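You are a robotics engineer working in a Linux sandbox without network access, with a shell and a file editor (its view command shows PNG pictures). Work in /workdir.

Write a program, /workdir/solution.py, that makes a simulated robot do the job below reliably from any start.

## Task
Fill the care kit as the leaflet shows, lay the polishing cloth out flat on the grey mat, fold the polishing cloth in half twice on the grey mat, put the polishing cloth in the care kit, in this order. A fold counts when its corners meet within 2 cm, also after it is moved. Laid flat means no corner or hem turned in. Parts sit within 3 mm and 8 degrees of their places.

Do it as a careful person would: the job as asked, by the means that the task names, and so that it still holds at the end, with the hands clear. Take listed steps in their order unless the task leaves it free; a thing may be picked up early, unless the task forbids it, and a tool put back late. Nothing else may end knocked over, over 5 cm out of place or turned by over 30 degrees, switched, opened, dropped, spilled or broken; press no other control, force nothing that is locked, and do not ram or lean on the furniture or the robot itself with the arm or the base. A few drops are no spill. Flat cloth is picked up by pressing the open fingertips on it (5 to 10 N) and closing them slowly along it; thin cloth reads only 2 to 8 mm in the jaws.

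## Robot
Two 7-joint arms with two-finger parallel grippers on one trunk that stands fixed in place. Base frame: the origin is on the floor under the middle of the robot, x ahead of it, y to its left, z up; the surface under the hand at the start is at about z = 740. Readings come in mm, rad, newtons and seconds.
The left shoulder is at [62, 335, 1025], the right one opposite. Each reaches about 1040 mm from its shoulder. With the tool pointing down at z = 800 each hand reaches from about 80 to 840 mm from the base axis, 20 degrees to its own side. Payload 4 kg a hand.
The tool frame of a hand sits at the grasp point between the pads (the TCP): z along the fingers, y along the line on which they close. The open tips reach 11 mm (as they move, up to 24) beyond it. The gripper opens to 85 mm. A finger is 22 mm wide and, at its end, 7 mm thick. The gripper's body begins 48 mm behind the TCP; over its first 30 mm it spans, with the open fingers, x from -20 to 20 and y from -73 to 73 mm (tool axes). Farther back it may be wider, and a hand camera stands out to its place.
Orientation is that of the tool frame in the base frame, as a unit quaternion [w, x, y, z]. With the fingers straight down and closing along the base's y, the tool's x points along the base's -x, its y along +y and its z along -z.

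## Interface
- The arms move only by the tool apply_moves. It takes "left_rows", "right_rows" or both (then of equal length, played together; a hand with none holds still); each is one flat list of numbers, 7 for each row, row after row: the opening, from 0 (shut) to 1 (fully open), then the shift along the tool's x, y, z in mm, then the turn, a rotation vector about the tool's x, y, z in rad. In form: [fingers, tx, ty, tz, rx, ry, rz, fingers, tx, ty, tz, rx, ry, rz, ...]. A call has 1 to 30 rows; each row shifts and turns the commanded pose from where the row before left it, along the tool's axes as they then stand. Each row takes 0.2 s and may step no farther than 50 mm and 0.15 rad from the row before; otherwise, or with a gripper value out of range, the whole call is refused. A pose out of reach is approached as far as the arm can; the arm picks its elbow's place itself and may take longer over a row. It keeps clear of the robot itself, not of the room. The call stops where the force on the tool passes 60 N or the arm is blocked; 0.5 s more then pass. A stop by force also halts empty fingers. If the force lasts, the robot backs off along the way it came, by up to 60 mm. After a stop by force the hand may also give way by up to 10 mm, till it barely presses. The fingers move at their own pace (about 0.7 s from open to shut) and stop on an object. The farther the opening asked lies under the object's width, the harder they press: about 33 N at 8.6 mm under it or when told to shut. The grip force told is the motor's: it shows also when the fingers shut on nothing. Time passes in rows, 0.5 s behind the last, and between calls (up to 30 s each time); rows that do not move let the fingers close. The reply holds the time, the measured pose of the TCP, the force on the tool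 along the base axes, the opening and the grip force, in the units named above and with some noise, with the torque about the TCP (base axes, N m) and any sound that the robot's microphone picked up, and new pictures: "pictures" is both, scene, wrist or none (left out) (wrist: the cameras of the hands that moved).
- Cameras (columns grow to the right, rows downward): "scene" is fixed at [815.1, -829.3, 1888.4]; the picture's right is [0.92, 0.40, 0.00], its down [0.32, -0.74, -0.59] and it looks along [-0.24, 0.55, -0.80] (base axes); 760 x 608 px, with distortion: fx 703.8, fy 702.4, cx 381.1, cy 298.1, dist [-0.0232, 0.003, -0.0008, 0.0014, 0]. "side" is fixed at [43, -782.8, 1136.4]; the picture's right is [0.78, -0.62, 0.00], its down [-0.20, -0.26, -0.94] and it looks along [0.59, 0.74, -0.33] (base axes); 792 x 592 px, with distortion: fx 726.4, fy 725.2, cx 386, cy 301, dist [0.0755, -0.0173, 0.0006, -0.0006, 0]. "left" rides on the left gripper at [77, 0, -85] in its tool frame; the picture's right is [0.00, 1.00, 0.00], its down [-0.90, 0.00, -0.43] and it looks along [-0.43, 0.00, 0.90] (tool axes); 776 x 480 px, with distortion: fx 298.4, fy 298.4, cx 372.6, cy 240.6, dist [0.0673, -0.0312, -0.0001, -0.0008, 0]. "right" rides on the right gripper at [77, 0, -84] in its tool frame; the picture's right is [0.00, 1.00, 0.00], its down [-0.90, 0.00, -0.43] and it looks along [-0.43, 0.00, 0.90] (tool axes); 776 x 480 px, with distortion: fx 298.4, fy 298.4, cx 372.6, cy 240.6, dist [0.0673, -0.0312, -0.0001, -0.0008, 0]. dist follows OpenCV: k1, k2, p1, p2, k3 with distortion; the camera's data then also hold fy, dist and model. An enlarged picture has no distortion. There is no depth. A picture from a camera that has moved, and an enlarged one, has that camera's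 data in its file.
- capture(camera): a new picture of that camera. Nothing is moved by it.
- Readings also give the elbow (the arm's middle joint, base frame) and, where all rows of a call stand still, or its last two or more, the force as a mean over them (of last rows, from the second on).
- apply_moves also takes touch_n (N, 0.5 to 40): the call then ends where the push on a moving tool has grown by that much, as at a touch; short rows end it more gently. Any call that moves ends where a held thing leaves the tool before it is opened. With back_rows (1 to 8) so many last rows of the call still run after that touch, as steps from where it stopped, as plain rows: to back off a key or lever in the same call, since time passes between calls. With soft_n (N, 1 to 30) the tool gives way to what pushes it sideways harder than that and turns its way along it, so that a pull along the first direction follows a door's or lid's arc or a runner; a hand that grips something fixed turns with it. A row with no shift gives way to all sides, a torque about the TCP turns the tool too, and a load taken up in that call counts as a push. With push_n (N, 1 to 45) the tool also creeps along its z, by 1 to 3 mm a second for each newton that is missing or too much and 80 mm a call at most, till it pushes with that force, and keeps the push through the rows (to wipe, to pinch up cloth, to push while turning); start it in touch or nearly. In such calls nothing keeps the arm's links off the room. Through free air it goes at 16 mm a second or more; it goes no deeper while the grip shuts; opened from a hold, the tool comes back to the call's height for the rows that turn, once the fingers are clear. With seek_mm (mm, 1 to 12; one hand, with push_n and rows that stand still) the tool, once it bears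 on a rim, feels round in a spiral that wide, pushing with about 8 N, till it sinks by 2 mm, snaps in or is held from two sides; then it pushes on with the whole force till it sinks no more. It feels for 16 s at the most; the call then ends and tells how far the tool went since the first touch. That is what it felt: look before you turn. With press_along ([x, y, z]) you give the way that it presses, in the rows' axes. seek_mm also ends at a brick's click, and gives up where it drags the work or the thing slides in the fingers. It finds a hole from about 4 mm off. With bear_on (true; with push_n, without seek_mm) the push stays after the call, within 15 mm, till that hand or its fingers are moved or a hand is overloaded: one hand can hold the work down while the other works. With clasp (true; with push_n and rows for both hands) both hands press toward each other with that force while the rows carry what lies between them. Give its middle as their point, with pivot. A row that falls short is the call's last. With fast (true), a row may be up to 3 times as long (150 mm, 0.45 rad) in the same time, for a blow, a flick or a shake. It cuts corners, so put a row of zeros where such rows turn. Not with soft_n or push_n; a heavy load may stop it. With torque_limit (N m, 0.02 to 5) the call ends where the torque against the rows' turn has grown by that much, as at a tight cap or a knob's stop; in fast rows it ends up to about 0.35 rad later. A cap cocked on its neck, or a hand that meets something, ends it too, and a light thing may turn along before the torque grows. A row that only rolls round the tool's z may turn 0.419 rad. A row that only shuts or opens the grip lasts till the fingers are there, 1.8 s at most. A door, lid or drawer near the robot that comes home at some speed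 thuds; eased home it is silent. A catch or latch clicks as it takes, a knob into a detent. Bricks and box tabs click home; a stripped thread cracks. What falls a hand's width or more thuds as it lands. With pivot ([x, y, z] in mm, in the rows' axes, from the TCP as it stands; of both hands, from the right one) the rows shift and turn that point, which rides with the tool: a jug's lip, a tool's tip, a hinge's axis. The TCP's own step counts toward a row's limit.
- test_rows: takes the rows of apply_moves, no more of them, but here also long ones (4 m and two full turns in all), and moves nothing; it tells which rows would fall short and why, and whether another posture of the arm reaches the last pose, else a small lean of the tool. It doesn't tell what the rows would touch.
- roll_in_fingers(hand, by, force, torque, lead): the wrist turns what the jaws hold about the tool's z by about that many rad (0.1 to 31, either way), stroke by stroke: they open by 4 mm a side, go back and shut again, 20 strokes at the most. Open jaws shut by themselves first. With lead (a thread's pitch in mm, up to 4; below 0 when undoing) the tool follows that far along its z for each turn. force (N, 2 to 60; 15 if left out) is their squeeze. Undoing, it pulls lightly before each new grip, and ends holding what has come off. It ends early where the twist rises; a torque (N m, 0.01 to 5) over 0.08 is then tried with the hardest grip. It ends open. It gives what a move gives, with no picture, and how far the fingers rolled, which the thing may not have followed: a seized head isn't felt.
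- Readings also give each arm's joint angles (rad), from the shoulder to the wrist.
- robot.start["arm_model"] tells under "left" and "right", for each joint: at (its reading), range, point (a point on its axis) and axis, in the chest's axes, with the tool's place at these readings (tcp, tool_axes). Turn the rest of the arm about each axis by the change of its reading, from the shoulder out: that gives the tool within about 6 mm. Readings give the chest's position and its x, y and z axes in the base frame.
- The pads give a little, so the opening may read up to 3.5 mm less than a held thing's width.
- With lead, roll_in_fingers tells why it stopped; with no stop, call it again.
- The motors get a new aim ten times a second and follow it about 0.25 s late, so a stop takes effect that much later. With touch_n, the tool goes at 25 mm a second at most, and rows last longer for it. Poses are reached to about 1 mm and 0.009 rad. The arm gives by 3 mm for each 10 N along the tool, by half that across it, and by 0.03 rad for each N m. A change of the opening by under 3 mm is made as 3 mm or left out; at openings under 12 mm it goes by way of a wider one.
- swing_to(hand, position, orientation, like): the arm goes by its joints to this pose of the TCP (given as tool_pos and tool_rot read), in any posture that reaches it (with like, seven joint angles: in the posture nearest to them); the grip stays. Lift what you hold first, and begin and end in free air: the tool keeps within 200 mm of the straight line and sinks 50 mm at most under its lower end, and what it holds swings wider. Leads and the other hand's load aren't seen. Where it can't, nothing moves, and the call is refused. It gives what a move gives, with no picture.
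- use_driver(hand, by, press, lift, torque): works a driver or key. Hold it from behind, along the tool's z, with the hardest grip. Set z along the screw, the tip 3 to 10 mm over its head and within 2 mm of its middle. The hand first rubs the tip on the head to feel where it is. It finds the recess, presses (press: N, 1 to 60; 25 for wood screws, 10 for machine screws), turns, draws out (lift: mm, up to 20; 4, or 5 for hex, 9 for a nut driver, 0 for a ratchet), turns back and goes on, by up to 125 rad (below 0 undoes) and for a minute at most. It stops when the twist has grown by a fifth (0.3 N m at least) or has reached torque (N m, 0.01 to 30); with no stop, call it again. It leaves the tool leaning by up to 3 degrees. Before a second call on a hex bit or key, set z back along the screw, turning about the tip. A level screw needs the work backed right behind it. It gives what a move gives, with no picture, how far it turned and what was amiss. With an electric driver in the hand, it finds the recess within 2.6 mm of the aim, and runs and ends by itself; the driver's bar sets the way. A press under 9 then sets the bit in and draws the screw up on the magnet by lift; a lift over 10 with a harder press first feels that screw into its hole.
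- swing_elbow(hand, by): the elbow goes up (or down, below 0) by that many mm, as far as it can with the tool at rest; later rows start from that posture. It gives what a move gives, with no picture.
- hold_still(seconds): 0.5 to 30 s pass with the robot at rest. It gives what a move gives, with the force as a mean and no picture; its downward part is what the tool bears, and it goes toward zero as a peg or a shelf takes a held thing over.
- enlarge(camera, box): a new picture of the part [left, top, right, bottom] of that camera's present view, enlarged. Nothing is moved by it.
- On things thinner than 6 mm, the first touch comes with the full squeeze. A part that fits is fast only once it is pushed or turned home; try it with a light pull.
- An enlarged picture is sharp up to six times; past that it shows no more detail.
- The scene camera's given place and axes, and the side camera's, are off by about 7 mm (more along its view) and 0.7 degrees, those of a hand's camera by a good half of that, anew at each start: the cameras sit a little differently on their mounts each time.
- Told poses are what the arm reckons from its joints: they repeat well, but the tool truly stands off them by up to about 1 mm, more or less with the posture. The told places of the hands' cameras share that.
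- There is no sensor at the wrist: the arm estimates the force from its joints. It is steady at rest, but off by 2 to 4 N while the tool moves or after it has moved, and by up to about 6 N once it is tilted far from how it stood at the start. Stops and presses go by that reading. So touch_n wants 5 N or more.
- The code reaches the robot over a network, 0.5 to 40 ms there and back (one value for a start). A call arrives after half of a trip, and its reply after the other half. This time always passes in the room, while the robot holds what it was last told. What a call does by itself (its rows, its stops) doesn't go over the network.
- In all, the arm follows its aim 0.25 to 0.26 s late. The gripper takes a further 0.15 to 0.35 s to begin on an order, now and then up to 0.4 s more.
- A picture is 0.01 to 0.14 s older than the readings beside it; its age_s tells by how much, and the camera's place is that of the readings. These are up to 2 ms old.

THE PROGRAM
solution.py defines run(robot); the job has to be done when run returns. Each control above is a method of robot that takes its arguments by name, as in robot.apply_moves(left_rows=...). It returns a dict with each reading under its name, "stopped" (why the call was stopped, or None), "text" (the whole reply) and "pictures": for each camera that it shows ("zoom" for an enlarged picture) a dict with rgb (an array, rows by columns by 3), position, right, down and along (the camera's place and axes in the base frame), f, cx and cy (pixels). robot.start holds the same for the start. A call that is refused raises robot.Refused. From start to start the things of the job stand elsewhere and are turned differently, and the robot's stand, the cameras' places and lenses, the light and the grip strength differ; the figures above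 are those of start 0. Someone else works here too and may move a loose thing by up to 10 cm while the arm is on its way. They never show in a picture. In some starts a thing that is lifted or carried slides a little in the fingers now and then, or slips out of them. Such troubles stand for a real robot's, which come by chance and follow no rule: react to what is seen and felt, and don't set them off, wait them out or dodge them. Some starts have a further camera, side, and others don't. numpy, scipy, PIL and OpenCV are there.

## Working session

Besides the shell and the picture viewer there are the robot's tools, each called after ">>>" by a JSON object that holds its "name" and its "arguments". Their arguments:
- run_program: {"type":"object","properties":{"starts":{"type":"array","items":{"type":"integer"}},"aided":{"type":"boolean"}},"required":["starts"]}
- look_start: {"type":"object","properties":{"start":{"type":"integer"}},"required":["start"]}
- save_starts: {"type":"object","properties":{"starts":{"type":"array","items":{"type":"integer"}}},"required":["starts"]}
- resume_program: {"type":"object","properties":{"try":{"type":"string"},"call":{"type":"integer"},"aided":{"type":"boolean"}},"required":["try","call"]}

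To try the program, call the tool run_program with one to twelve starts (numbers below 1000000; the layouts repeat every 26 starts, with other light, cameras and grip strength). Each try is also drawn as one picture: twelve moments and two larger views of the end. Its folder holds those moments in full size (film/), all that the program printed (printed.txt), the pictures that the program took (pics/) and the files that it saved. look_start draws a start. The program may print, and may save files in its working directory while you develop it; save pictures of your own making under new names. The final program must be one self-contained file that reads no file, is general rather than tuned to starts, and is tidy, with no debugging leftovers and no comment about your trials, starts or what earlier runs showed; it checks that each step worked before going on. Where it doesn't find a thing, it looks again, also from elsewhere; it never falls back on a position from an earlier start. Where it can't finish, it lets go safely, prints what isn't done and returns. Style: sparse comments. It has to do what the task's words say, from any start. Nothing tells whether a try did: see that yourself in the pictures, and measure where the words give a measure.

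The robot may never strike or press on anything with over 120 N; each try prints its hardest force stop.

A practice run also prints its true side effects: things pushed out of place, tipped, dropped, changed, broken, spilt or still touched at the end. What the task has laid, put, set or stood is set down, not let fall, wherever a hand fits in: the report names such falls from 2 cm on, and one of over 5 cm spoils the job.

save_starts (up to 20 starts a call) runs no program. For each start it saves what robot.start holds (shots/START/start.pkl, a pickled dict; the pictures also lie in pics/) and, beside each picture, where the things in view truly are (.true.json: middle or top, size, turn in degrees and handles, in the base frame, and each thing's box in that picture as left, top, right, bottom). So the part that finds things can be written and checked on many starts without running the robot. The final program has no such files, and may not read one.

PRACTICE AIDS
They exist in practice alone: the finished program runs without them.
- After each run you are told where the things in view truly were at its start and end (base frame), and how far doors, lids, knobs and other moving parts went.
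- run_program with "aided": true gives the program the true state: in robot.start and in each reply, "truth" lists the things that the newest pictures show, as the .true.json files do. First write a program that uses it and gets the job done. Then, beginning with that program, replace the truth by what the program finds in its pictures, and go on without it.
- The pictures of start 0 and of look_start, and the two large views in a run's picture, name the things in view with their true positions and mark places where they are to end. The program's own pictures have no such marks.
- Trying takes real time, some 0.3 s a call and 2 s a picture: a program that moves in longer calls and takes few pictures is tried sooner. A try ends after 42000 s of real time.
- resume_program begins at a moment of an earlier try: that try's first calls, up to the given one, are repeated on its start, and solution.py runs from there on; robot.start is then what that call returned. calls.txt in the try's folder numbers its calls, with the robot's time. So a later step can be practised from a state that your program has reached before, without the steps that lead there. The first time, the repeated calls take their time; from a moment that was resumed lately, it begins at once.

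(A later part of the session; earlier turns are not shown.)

View /workdir/view/z.png

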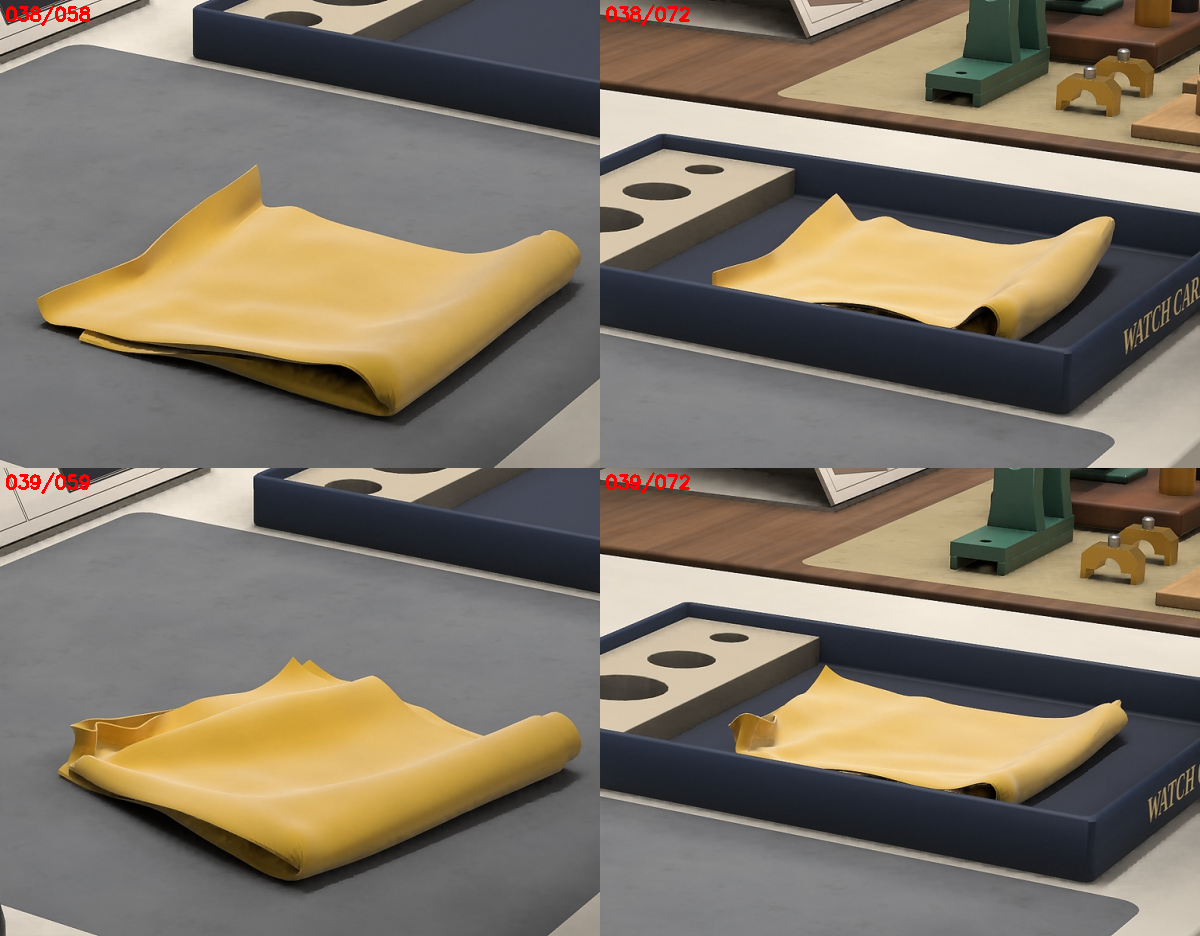

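```bash
cd /workdir; ls; ls src dev; wc -l src/*.py; cat dev/mk.sh dev/mkr.sh dev/show.sh
```

```text
dev
pics
runs
shots
solution.py
src
src_v23
src_v25
start0
view
dev:
core0.py
crop.py
e1.py
e2.py
e3.py
fake.py
folds.py
ik.py
last.sh
lg.sh
mk.sh
mkr.sh
mont.py
off.py
rel.py
show.sh
spy.py
sq.py
t1.py
t2.py
t3.py
t4.py
t5.py
t6.py
t7.py
t8.py
top.py
truth.py
v0.py
v1.py
v2.py
w0.py
w1.py
x1.py
x2.py
x3.py
x4.py
x5.py
x6.py
x7.py
x8.py
x9.py
y1.py
y2.py
z1.py
z2.py
z3.py
zz.sh

src:
a_base.py
b_view.py
c_site.py
e_cloth_sight.py
f_arms.py
h_cloth.py
   68 src/a_base.py
   88 src/b_view.py
  122 src/c_site.py
   89 src/e_cloth_sight.py
  174 src/f_arms.py
  367 src/h_cloth.py
  908 total
#!/bin/bash
cd /workdir; cat src/[a-h]_*.py dev/spy.py dev/w0.py "$@" > solution.py; python -m pyflakes solution.py 2>/dev/null | head
#!/bin/bash
# dev/mkr.sh source_run experiment.py : builds a resume experiment
cd /workdir; n=$(ls runs | tail -1 | cut -c1-3); cat src/[a-h]_*.py dev/spy.py dev/w0.py dev/v0.py "$2" > solution.py
echo "FIRST = $((10#$n + 1))" >> solution.py; echo "CAL = \"$(grep -h '^cal' runs/$1/log.txt | head -1)\"" >> solution.py; python -c "compile(open('solution.py').read(),'s','exec')"
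#!/bin/bash
cd /workdir; date; for r in $(ls runs | tail -${1:-1}); do tail -n +2 runs/$r/log.txt | cut -c1-240; done
python - "$@" <<'PY'
import sys, glob, cv2, os
sys.path.insert(0, 'dev'); from mont import mont
n = int(sys.argv[1]) if len(sys.argv) > 1 else 1
fs = [f for r in sorted(os.listdir('runs'))[-n:] for f in sorted(glob.glob(f'runs/{r}/pics/*zoom.png'))]; W = int(sys.argv[3]) if len(sys.argv) > 3 else 520
ims = [cv2.resize(cv2.imread(f), (W, int(W * .78)), interpolation=cv2.INTER_AREA) for f in fs]
if ims: cv2.imwrite('view/z.png', mont(ims, int(sys.argv[2]) if len(sys.argv) > 2 else 3, 1.0, [f[5:8] + '/' + f[-12:-9] for f in fs]))
PY
```

```bash
cd /workdir; cat src/a_base.py src/b_view.py src/c_site.py
```

```text
"""Fill the care kit, spread the polishing cloth, fold it twice and lay it in the kit."""
import contextlib
import math
import re
from collections import namedtuple

import cv2
import numpy as np
from scipy import ndimage
from scipy.optimize import least_squares
from scipy.spatial.transform import Rotation

HANDS = ("left", "right")
SIDE = {"left": 1, "right": -1}
TABLE = 740.0
UP = np.array([0.0, 0.0, 1.0])


class Trouble(Exception):
    """A step that could not be done."""


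def vec(*values):
    return np.array(values, float)


def norm(v):
    return float(np.linalg.norm(v))


def unit(v):
    return v / max(norm(v), 1e-9)


def level(p, z=0.0):
    return vec(p[0], p[1], z)


def heading(degrees):
    return vec(math.cos(math.radians(degrees)), math.sin(math.radians(degrees)), 0)


def bearing(v):
    return math.degrees(math.atan2(v[1], v[0]))


def wrap(angle, period=360):
    return (angle + period / 2) % period - period / 2


def turn(axis, degrees):
    return Rotation.from_rotvec(unit(axis) * math.radians(degrees)).as_matrix()


def aim(azimuth=0.0, lean=0.0):
    """Tool axes with the camera on the azimuth side and the fingers leaning that way."""
    return Rotation.from_euler("ZY", [azimuth, -lean], degrees=True).as_matrix() @ np.diag([1.0, -1.0, -1.0])


def tip_length(width):
    return math.sqrt(57.15 ** 2 - (width / 2 - 6) ** 2) - 32.83


def circle(count):
    angles = np.arange(count) * 2 * math.pi / count
    return np.stack([np.cos(angles), np.sin(angles), np.zeros(count)], 1)


# ---------------------------------------------------------------- pictures

class View:
    """A picture with its camera; `mount` is the camera's (shared, refined) mounting error."""

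    def __init__(self, picture, mount, tool=None):
        self.rgb = np.asarray(picture["rgb"], np.float32)
        self.focal = vec(picture["f"], picture.get("fy", picture["f"]))
        self.centre = vec(picture["cx"], picture["cy"])
        self.dist = vec(*picture.get("dist", [0] * 5))
        self.told_place = vec(*picture["position"])
        self.told_axes = np.array([picture[k] for k in ("right", "down", "along")], float).T
        self.mount = mount
        self.clear = np.ones(self.rgb.shape[:2], np.float32)
        if tool is not None:
            self.hide_hand(*tool)

    def pose(self, mount=None):
        mount = self.mount if mount is None else mount
        return (self.told_place + self.told_axes @ mount[:3],
                self.told_axes @ Rotation.from_rotvec(mount[3:] / 300).as_matrix())

    def distort(self, x, y):
        k1, k2, p1, p2, k3 = self.dist
        r2 = np.minimum(x * x + y * y, 2.6)
        gain = 1 + r2 * (k1 + r2 * (k2 + r2 * k3))
        return (x * gain + 2 * p1 * x * y + p2 * (r2 + 2 * x * x),
                y * gain + p1 * (r2 + 2 * y * y) + 2 * p2 * x * y)

    def project(self, points):
        place, axes = self.pose()
        q = (points - place) @ axes
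        depth = np.maximum(q[..., 2], 1.0)
        x, y = np.clip(q[..., 0] / depth, -20, 20), np.clip(q[..., 1] / depth, -20, 20)
        return np.stack(self.distort(x, y), -1) * self.focal + self.centre

    def rays(self, pixels):
        seen = (pixels - self.centre) / self.focal
        ideal = seen.copy()
        for _ in range(12):
            ideal += seen - np.stack(self.distort(ideal[..., 0], ideal[..., 1]), -1)
        return np.concatenate([ideal, np.ones_like(ideal[..., :1])], -1)

    def hit(self, rays, z, mount=None):
        place, axes = self.pose(mount)
        way = rays @ axes.T
        return place + way * ((z - place[2]) / np.minimum(way[..., 2], -1e-3))[..., None]

    def pixel_size(self, points):
        place, axes = self.pose()
        return (points - place) @ axes[:, 2] / self.focal[0]

    def sample(self, image, points):
        """Values of an image of this view at a 2-D array of points in the room."""
        uv = self.project(points).astype(np.float32)
        return cv2.remap(image, uv[..., 0], uv[..., 1], cv2.INTER_LINEAR, borderValue=0)

    def hide(self, corners):
        outline = cv2.convexHull(np.clip(self.project(corners), -3000, 3000).astype(np.int32))
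        cv2.fillConvexPoly(self.clear, outline, 0.0)

    def hide_hand(self, place, axes, width):
        tip, half = tip_length(width), width / 2
        boxes = [(22, -45, 45, -75, -50)]
        for s in (1, -1):
            boxes += [(13, s * (half - 1.5), s * (half + 10), tip - 42, tip + 1.5),
                      (16, s * (half - 1.5), s * (half + 20), tip - 62, tip - 36),
                      (18, s * max(half - 18, 0), s * (half + 30), -75, tip - 54)]
        for x, y0, y1, z0, z1 in boxes:
            self.hide(place + np.array([[a, b, c] for a in (-x, x) for b in (y0, y1) for c in (z0, z1)]) @ axes.T)


class Chart:
    """A level grid of points; rows run along `yaw`, columns to the left of it."""

    def __init__(self, centre, half, cell, yaw=0.0):
        self.cell, self.ahead, self.left = cell, heading(yaw), heading(yaw + 90)
        self.origin = centre - self.ahead * half[0] - self.left * half[1]
        self.points = self.place(*np.mgrid[:int(2 * half[0] / cell) + 1, :int(2 * half[1] / cell) + 1])

    def place(self, row, col):
        return self.origin + self.cell * (np.multiply.outer(row, self.ahead) + np.multiply.outer(col, self.left))


def peak(image):
    return np.unravel_index(np.argmax(image), image.shape)


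# ---------------------------------------------------------------- mat, kit, calibration

MAT_HALF = 200.0
INSERT_TOP, INSERT_HALF = TABLE + 20, (38.0, 108.0)
KIT_FLOOR, KIT_RIM = TABLE + 5, TABLE + 26
SOCKETS = np.array([[0, 81.5, 14.5], [0, 25.7, 22.5], [0, -34.0, 16.5], [0, -83.8, 9.5]])   # x, y, radius


class Frame(namedtuple("Frame", "x y yaw")):
    """A level frame on the table."""

    def at(self, x=0.0, y=0.0, z=TABLE):
        return vec(self.x, self.y, z) + heading(self.yaw) * x + heading(self.yaw + 90) * y

    def local(self, points):
        d = points - vec(self.x, self.y, 0)
        return np.stack([d @ heading(self.yaw), d @ heading(self.yaw + 90)], -1)


def find_mat(views):
    """The grey square: the place where all sides step up to the brighter table."""
    best, n = (0, None), 100
    for yaw in range(-20, 21, 2):
        chart = Chart(vec(640, 0, TABLE), (480, 560), MAT_HALF * 2 / n, yaw)
        score = 0
        for view in views:
            tone = np.log(view.sample(view.rgb.max(2), chart.points) + 10)
            clear = cv2.erode(view.sample(view.clear, chart.points), np.ones((5, 5))) > 0.99
            for axis in (0, 1):
                step = (np.roll(tone, -2, axis) - np.roll(tone, 2, axis)) * clear
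                down, up = (ndimage.uniform_filter1d(1.0 * ((s > 0.18) & (s < 0.8)), n - 6, 1 - axis) for s in (-step, step))
                score += np.roll(down, n // 2, axis) + np.roll(up, -n // 2, axis) * (0.4, 1)[axis]
        score = ndimage.gaussian_filter(score, 2.5)
        score = score[n // 2:-n // 2, n // 2:-n // 2] / len(views)
        if score.max() > best[0]:
            row, col = peak(score)
            best = score.max(), Frame(*chart.place(row + n // 2, col + n // 2)[:2], yaw)
    return best[1] if best[0] > 0.7 else None


def find_kit(view, near, half, yaws=range(-30, 31, 5)):
    """The light insert with its four dark sockets in the dark tray."""
    cell = 2.0
    x, y = np.mgrid[-90:INSERT_HALF[0] + 5:cell, -INSERT_HALF[1] - 4:INSERT_HALF[1] + 5:cell]
    model = (abs(x) < INSERT_HALF[0]) & (abs(y) < INSERT_HALF[1])
    for sx, sy, radius in SOCKETS:
        model &= np.hypot(x - sx, y - sy) > radius
    model = cv2.GaussianBlur(model.astype(np.float32), (0, 0), 1)
    best = 0, None
    for yaw in yaws:
        chart = Chart(level(near, INSERT_TOP), (half[0] + 90, half[1] + 115), cell, yaw)
        score = cv2.matchTemplate(view.sample(view.rgb[..., 0], chart.points), model, cv2.TM_CCOEFF_NORMED)
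        if score.max() > best[0]:
            row, col = peak(score)
            best = score.max(), Frame(*chart.place(row - x[0, 0] / cell, col - y[0, 0] / cell)[:2], yaw)
    return best[1] if best[0] > 0.55 else None


def mat_outline():
    """Edge points with their normals, which point to the brighter side; the leaflet may hide the far edge."""
    along = np.arange(-175, 176, 10.0)[:, None]
    normals = np.repeat(circle(4)[1:], len(along), 0)
    return normals * MAT_HALF + np.tile(along, (3, 1)) * np.cross(UP, normals) + UP * TABLE, normals


def kit_outline(empty=range(4)):
    along = np.arange(-95, 96, 6.0)[:, None] * vec(0, 1, 0)
    points, normals = [along + vec(-INSERT_HALF[0], 0, 0)], [np.tile(vec(1, 0, 0), (len(along), 1))]
    for x, y, radius in SOCKETS[list(empty)]:
        normals.append(circle(int(radius * 1.6)))
        points.append(vec(x, y, 0) + normals[-1] * radius)
    return np.vstack(points) + UP * INSERT_TOP, np.vstack(normals)


def trace_edges(view, frame, outline, span):
    """Looks for the dark-to-bright step along each normal; gives the rays to those found."""
    axes = turn(UP, frame.yaw)
    points, normals = outline[0] @ axes.T + frame.at(z=0), outline[1] @ axes.T
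    size = view.pixel_size(points)
    pitch = np.maximum(size / 2, span / 24)
    steps = np.arange(-30, 31)
    line = points[:, None] + normals[:, None] * (pitch[:, None] * steps)[..., None]
    tone = view.sample(view.rgb[..., 0], line)
    slope = ndimage.gaussian_filter1d(tone, 1.6, axis=1, order=1)
    reach = np.ceil(span / pitch)[:, None]
    k = np.argmax(np.where(abs(steps) <= reach, slope, -1e3), 1)
    rows = np.arange(len(k))
    a, b, c = (slope[rows, k + i] for i in (-1, 0, 1))
    dark, bright = tone[rows, k - 4], tone[rows, k + 4]
    clear = np.where(abs(steps) <= reach + 4, view.sample(view.clear, line), 1).min(1) > 0.99
    good = clear & (size > 0) & (b > a) & (b >= c) & (bright > 1.2 * dark + 5)
    offset = (steps[k] + (a - c) / np.minimum(2 * (a - 2 * b + c), -1e-6)) * pitch
    found = points + normals * offset[:, None]
    return view.rays(view.project(found[good])), outline[0][good], outline[1][good], size[good]


def edge_errors(view, frame, edges, mount=None):
    rays, points, normals, size = edges
    seen = frame.local(view.hit(rays, points[:, 2], mount))
    return ((seen - points[:, :2]) * normals[:, :2]).sum(1) / size


def calibrate(views, mounts, mat, kit):
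    """Fits the mat, the kit and both hand cameras' mounting errors to the edges in all views."""
    outlines = mat_outline(), kit_outline()
    x = vec(*mounts["left"], *mounts["right"], *mat, *kit, 0, 0)
    for spans in ((26, 10), (14, 7), (8, 5), (4, 2.5), (3, 2)):
        frames = Frame(*x[12:15]), Frame(*x[15:18])
        traces = [(HANDS.index(hand), view, i, trace_edges(view, frames[i], outlines[i], spans[i]))
                  for hand, view in views for i in (0, 1)]

        def errors(x):
            found = [edge_errors(view, Frame(*x[12 + 3 * i:15 + 3 * i]), edges, x[6 * h:6 * h + 6]) - x[18 + i] * (spans[0] < 5)
                     for h, view, i, edges in traces]
            return np.concatenate(found + [x[:12] / 6, x[18:]])

        fit = least_squares(errors, x, loss="cauchy", f_scale=spans[0] / 9, max_nfev=30)
        x = fit.x
        mounts["left"][:], mounts["right"][:] = x[:6], x[6:12]
    return Frame(*x[12:15]), Frame(*x[15:18]), float(np.median(abs(fit.fun)))
```

```bash
cd /workdir; cat src/e_cloth_sight.py src/f_arms.py
```

```text
# ---------------------------------------------------------------- seeing the cloth

CLOTH, CLOTH_SIZE = TABLE + 1, 300.0

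Tip = namedtuple("Tip", "place index angle inward")


def yellowness(rgb):
    return (rgb[..., :2].min(2) - rgb[..., 2]) / (rgb.max(2) + 10)


def cloth_mask(views, chart):
    """Where every view that has a clear look shows yellow."""
    least = np.full(chart.points.shape[:2], np.inf)
    for view in views:
        tone = view.sample(yellowness(cv2.GaussianBlur(view.rgb, (0, 0), 0.7)), chart.points)
        least = np.minimum(least, np.where(view.sample(view.clear, chart.points) > 0.99, tone, np.inf))
    least[np.isinf(least)] = 0
    disc = cv2.getStructuringElement(cv2.MORPH_ELLIPSE, (11, 11))
    core = cv2.dilate(cv2.erode(np.uint8(least > 0.36), np.ones((3, 3))), disc, iterations=2)
    return cv2.morphologyEx(core & (least > 0.2), cv2.MORPH_CLOSE, disc)


class Outline:
    """The cloth's rim as seen from above: a point every millimetre, counter-clockwise."""

    def __init__(self, views, centre, azimuth=0.0):
        chart = Chart(centre, (340, 460), 1.0)
        rims = cv2.findContours(cloth_mask(views, chart), cv2.RETR_EXTERNAL, cv2.CHAIN_APPROX_NONE)[0]
        rim = max(rims, key=cv2.contourArea, default=None)
        self.area = 0.0 if rim is None else cv2.contourArea(rim) / CLOTH_SIZE ** 2
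        if self.area < 0.04:
            raise Trouble("the cloth is not to be seen")
        rim = ndimage.gaussian_filter1d(rim[:, 0].astype(float), 1.2, axis=0, mode="wrap")
        points = chart.place(rim[:, 1], rim[:, 0]) - UP
        if np.cross(points, np.roll(points, -1, 0))[:, 2].sum() < 0:
            points = points[::-1]
        run = np.cumsum(np.linalg.norm(points - np.roll(points, 1, 0), axis=1))
        self.points = np.stack([np.interp(np.arange(int(run[-1])), run, p, period=run[-1]) for p in points.T], 1)
        self.centre = self.points.mean(0)

        # Sides and corners of the box-like shape, from the far left corner round by the left side.
        self.azimuth = azimuth + wrap(cv2.minAreaRect(self.points[:, :2].astype(np.float32))[2] - azimuth, 90)
        ends = [int(np.argmax(self.points @ heading(self.azimuth + 45 + 90 * k))) for k in range(4)]
        self.corners = self.points[ends]
        self.sides = [self.between(a, b) for a, b in zip(ends, np.roll(ends, -1))]
        self.lengths = np.linalg.norm(self.corners - np.roll(self.corners, -1, 0), axis=1)

    def between(self, first, last):
        return np.roll(self.points, -first, 0)[:(last - first) % len(self.points) + 1]

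    def middle(self, side):
        points = self.sides[side]
        return points[len(points) // 2]

    def tips(self, scale=18):
        ahead, behind = (np.roll(self.points, s, 0) - self.points for s in (-scale, scale))
        angle = np.degrees(np.arctan2(np.cross(ahead, behind)[:, 2], (ahead * behind).sum(1))) % 360
        sharpest = ndimage.minimum_filter1d(angle, 2 * scale, mode="wrap")
        return [Tip(self.points[i], i, angle[i], unit(unit(ahead[i]) + unit(behind[i])))
                for i in np.flatnonzero((angle == sharpest) & (angle < 128))]

    def ends(self, ahead):
        """Left and right end of the far (1) or near (-1) edge; a ripple's tip stands out ahead, not aside."""
        return [self.points[np.argmax(self.points @ heading(self.azimuth + SIDE[hand] * (90 - 28 * ahead)))] for hand in HANDS]

    def line(self, side):
        """A point on the side's middle part and the unit vector along it."""
        points = self.sides[side]
        points = points[len(points) // 5:len(points) - len(points) // 5]
        return points.mean(0), unit(np.arange(len(points)) @ (points - points.mean(0)))

    def missing(self, corner):
        """From where the corner should be to the nearest point of the rim."""
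        (a, u), (b, v) = self.line(corner - 1), self.line(corner)
        due = a + u * np.cross(b - a, v)[2] / np.cross(u, v)[2]
        return due, min(self.points - due, key=norm)

    def is_open(self):
        """All four corners are out; ripples may remain."""
        return self.area > 0.83 and self.lengths.min() > 225

    def is_sharp(self, corner):
        return any(tip.angle < 112 and norm(tip.place - self.corners[corner]) < 5 for tip in self.tips())

    def is_flat(self):
        return self.area > 0.92 and self.lengths.min() > 277 and all(map(self.is_sharp, range(4)))


# ---------------------------------------------------------------- motion

SHOULDER = {"left": vec(62, 335, 1025), "right": vec(62, -335, 1025)}
WRIST, WRIST_RANGE = 309.5, (285, 706)
EASY_JOINTS = [-0.3, 0.5, -0.8, 1.8, 0.6, 0.9, -0.9]

Pose = namedtuple("Pose", "place axes width", defaults=(None, None, None))


class Blocked(Trouble):
    """A move was stopped by force or fell short."""


class Slipped(Trouble):
    """What was held is no longer in the fingers."""


def touching(point, axes, width=0.0):
    """The pose that puts the lowest edge of the fingertips at the point."""
    rise = 11 * abs(axes[2, 0]) + (width / 2 + 5) * abs(axes[2, 1])
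    shift = level(axes[:, 0]) * 6 * np.clip(axes[2, 0] * 4, -1, 1)
    return Pose(point - axes[:, 2] * tip_length(width) + UP * rise + shift, axes, width)


def stretch(hand, pose):
    return norm(pose.place - WRIST * pose.axes[:, 2] - SHOULDER[hand])


def in_reach(hand, pose):
    return WRIST_RANGE[0] < stretch(hand, pose) < WRIST_RANGE[1]


def least_lean(hand, point, azimuth, least):
    return next((lean for lean in range(least, 60, 2) if stretch(hand, touching(point, aim(azimuth, lean))) < WRIST_RANGE[1]), 60)


class Arms:
    """Moves the hands through legs: dicts of hand -> Pose, with optional "step" (mm a row) and "rows"."""

    def __init__(self, robot):
        self.robot, self.reply = robot, robot.start
        self.mounts = {hand: np.zeros(6) for hand in HANDS}
        self.goal = {hand: self.pose(hand) for hand in HANDS}

    def read(self, hand, name):
        return self.reply[f"{hand}_{name}"]

    def pose(self, hand):
        w, x, y, z = self.read(hand, "tool_rot")
        return Pose(vec(*self.read(hand, "tool_pos")), Rotation.from_quat([x, y, z, w]).as_matrix(),
                    min(self.read(hand, "grip_width"), 85.0))

    def moved(self, hand, shift, width=None):
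        return Pose(self.goal[hand].place + shift, None, width)

    def split(self, legs, step):
        now = {hand: self.goal[hand] for hand in HANDS if any(hand in leg for leg in legs)}
        path = []
        for leg in legs:
            end = {hand: Pose(*(a if b is None else b for a, b in zip(now[hand], leg.get(hand, Pose())))) for hand in now}
            spin = {hand: Rotation.from_matrix(now[hand].axes.T @ end[hand].axes).as_rotvec() for hand in now}
            count = math.ceil(max([leg.get("rows", 1)] + [norm(v) / 0.14 for v in spin.values()]
                                  + [norm(end[hand].place - now[hand].place) / leg.get("step", step) for hand in now]))
            for s in np.arange(1, count + 1) / count:
                path.append({hand: Pose(a.place + (end[hand].place - a.place) * s,
                                        a.axes @ Rotation.from_rotvec(spin[hand] * s).as_matrix(),
                                        a.width + (end[hand].width - a.width) * s) for hand, a in now.items()})
            now = end
        return path

    def rows(self, path):
        rows = {}
        for hand in path[0]:
            last, flat = self.goal[hand], []
            for pose in (entry[hand] for entry in path):
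                flat += [np.clip(pose.width / 85, 0, 1), *(last.axes.T @ (pose.place - last.place)),
                         *Rotation.from_matrix(last.axes.T @ pose.axes).as_rotvec()]
                last = pose
            rows[hand + "_rows"] = [float(v) for v in flat]
        return rows

    def resync(self, hands, exact):
        """Takes the measured pose for the commanded one; unless exact, only where they clearly differ."""
        for hand in hands:
            goal, now = self.goal[hand], self.pose(hand)
            turned = Rotation.from_matrix(goal.axes.T @ now.axes).magnitude() > 0.015
            self.goal[hand] = Pose(now.place, now.axes if exact or turned else goal.axes, goal.width)

    def go(self, *legs, step=45.0, holding=(), **options):
        """Plays the legs; True if they ran to the end, False if a touch ended them."""
        path, setbacks = self.split(legs, step), 0
        while path:
            batch = path[:30]
            self.reply = self.robot.apply_moves(**self.rows(batch), **options)
            self.goal.update(batch[-1])
            stopped = self.reply["stopped"] or ""
            short = re.search(r"out of reach.*?row (\d+)", self.reply["text"])
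            if stopped or short or "push_n" in options:
                self.resync(batch[0], "now the measured" in self.reply["text"])
            row = re.search(r"row (\d+)", stopped) or short
            if stopped and row:
                for hand, pose in batch[min(int(row[1]), len(batch)) - 1].items():
                    self.goal[hand] = self.goal[hand]._replace(width=pose.width)
            for hand in holding:
                if not self.holds(hand):
                    raise Slipped(f"the {hand} hand lost its hold")
            if stopped and "left the tool" not in stopped:
                if "touch_n" in options or "push_n" in options:
                    return False
                raise Blocked(stopped)
            if not row:
                path = path[30:]
                continue
            setbacks += 1
            if setbacks > 6:
                raise Blocked("a pose is out of reach")
            path = path[int(row[1]) - bool(stopped):]
            if path:
                path = self.split([path[0]], step) + path[1:]
        return True

    def holds(self, hand):
        return self.read(hand, "grip_width") > 0.5

    def tension(self):
        return (self.read("right", "contact_force")[1] - self.read("left", "contact_force")[1]) / 2

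    def look(self, *legs, free=True, **options):
        """Moves, lets the arms settle and gives the views of the hands that moved."""
        hands = [hand for hand in HANDS if any(hand in leg for leg in legs)]
        path = self.split(legs + ({hands[0]: Pose()},), options.pop("step", 45.0))
        if len(path) > 30:
            self.go(*path[:-1], **options)
            path = path[-1:]
        self.go(*path, pictures="wrist", **options)
        self.resync([hand for hand in hands if free and norm(self.pose(hand).place - self.goal[hand].place) > 2], False)
        pictures = self.reply["pictures"]
        return {hand: View(pictures.get(hand) or self.robot.capture(camera=hand)["pictures"][hand],
                           self.mounts[hand], self.pose(hand)) for hand in hands}

    def at_ease(self, hand):
        """The elbow is up or a little out, and neither shoulder nor wrist is bent backward."""
        now, joints = self.pose(hand), self.read(hand, "joint angles")
        line = unit(now.place - WRIST * now.axes[:, 2] - SHOULDER[hand])
        out, elbow = unit(np.cross(UP, line)), self.read(hand, "elbow") - SHOULDER[hand]
        swivel = math.degrees(math.atan2(SIDE[hand] * elbow @ out, elbow @ np.cross(line, out)))
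        return -15 < swivel < 45 and joints[1] > 0 and joints[5] > 0 and abs(joints[6] - EASY_JOINTS[6]) < 2

    def swing(self, hand, pose):
        """Takes the arm to the pose in its easy posture; False where it can't get there that way."""
        x, y, z, w = Rotation.from_matrix(pose.axes).as_quat().tolist()
        try:
            self.reply = self.robot.swing_to(hand=hand, position=pose.place.tolist(), orientation=[w, x, y, z], like=EASY_JOINTS)
        except self.robot.Refused:
            return False
        self.goal[hand] = self.goal[hand]._replace(place=pose.place, axes=pose.axes)
        if self.reply["stopped"]:
            self.resync([hand], True)
        return not self.reply["stopped"]

    def ease(self):
        for hand in HANDS:
            if not self.at_ease(hand) and not self.swing(hand, self.goal[hand]):
                with contextlib.suppress(self.robot.Refused):
                    self.reply = self.robot.swing_elbow(hand=hand, by=400)

    def facing(self, hand, azimuth):
        """Legs that roll the upright hand to the azimuth by the way that unwinds the wrist."""
        now = bearing(self.goal[hand].axes[:, 0])
        wound = -SIDE[hand] * math.degrees(self.read(hand, "joint angles")[6])
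        change = min((wrap(azimuth - now) + k for k in (0, 360, -360)), key=lambda c: abs(wound + c))
        return [{hand: Pose(None, aim(now + change * s))} for s in (0.5, 1)]
```

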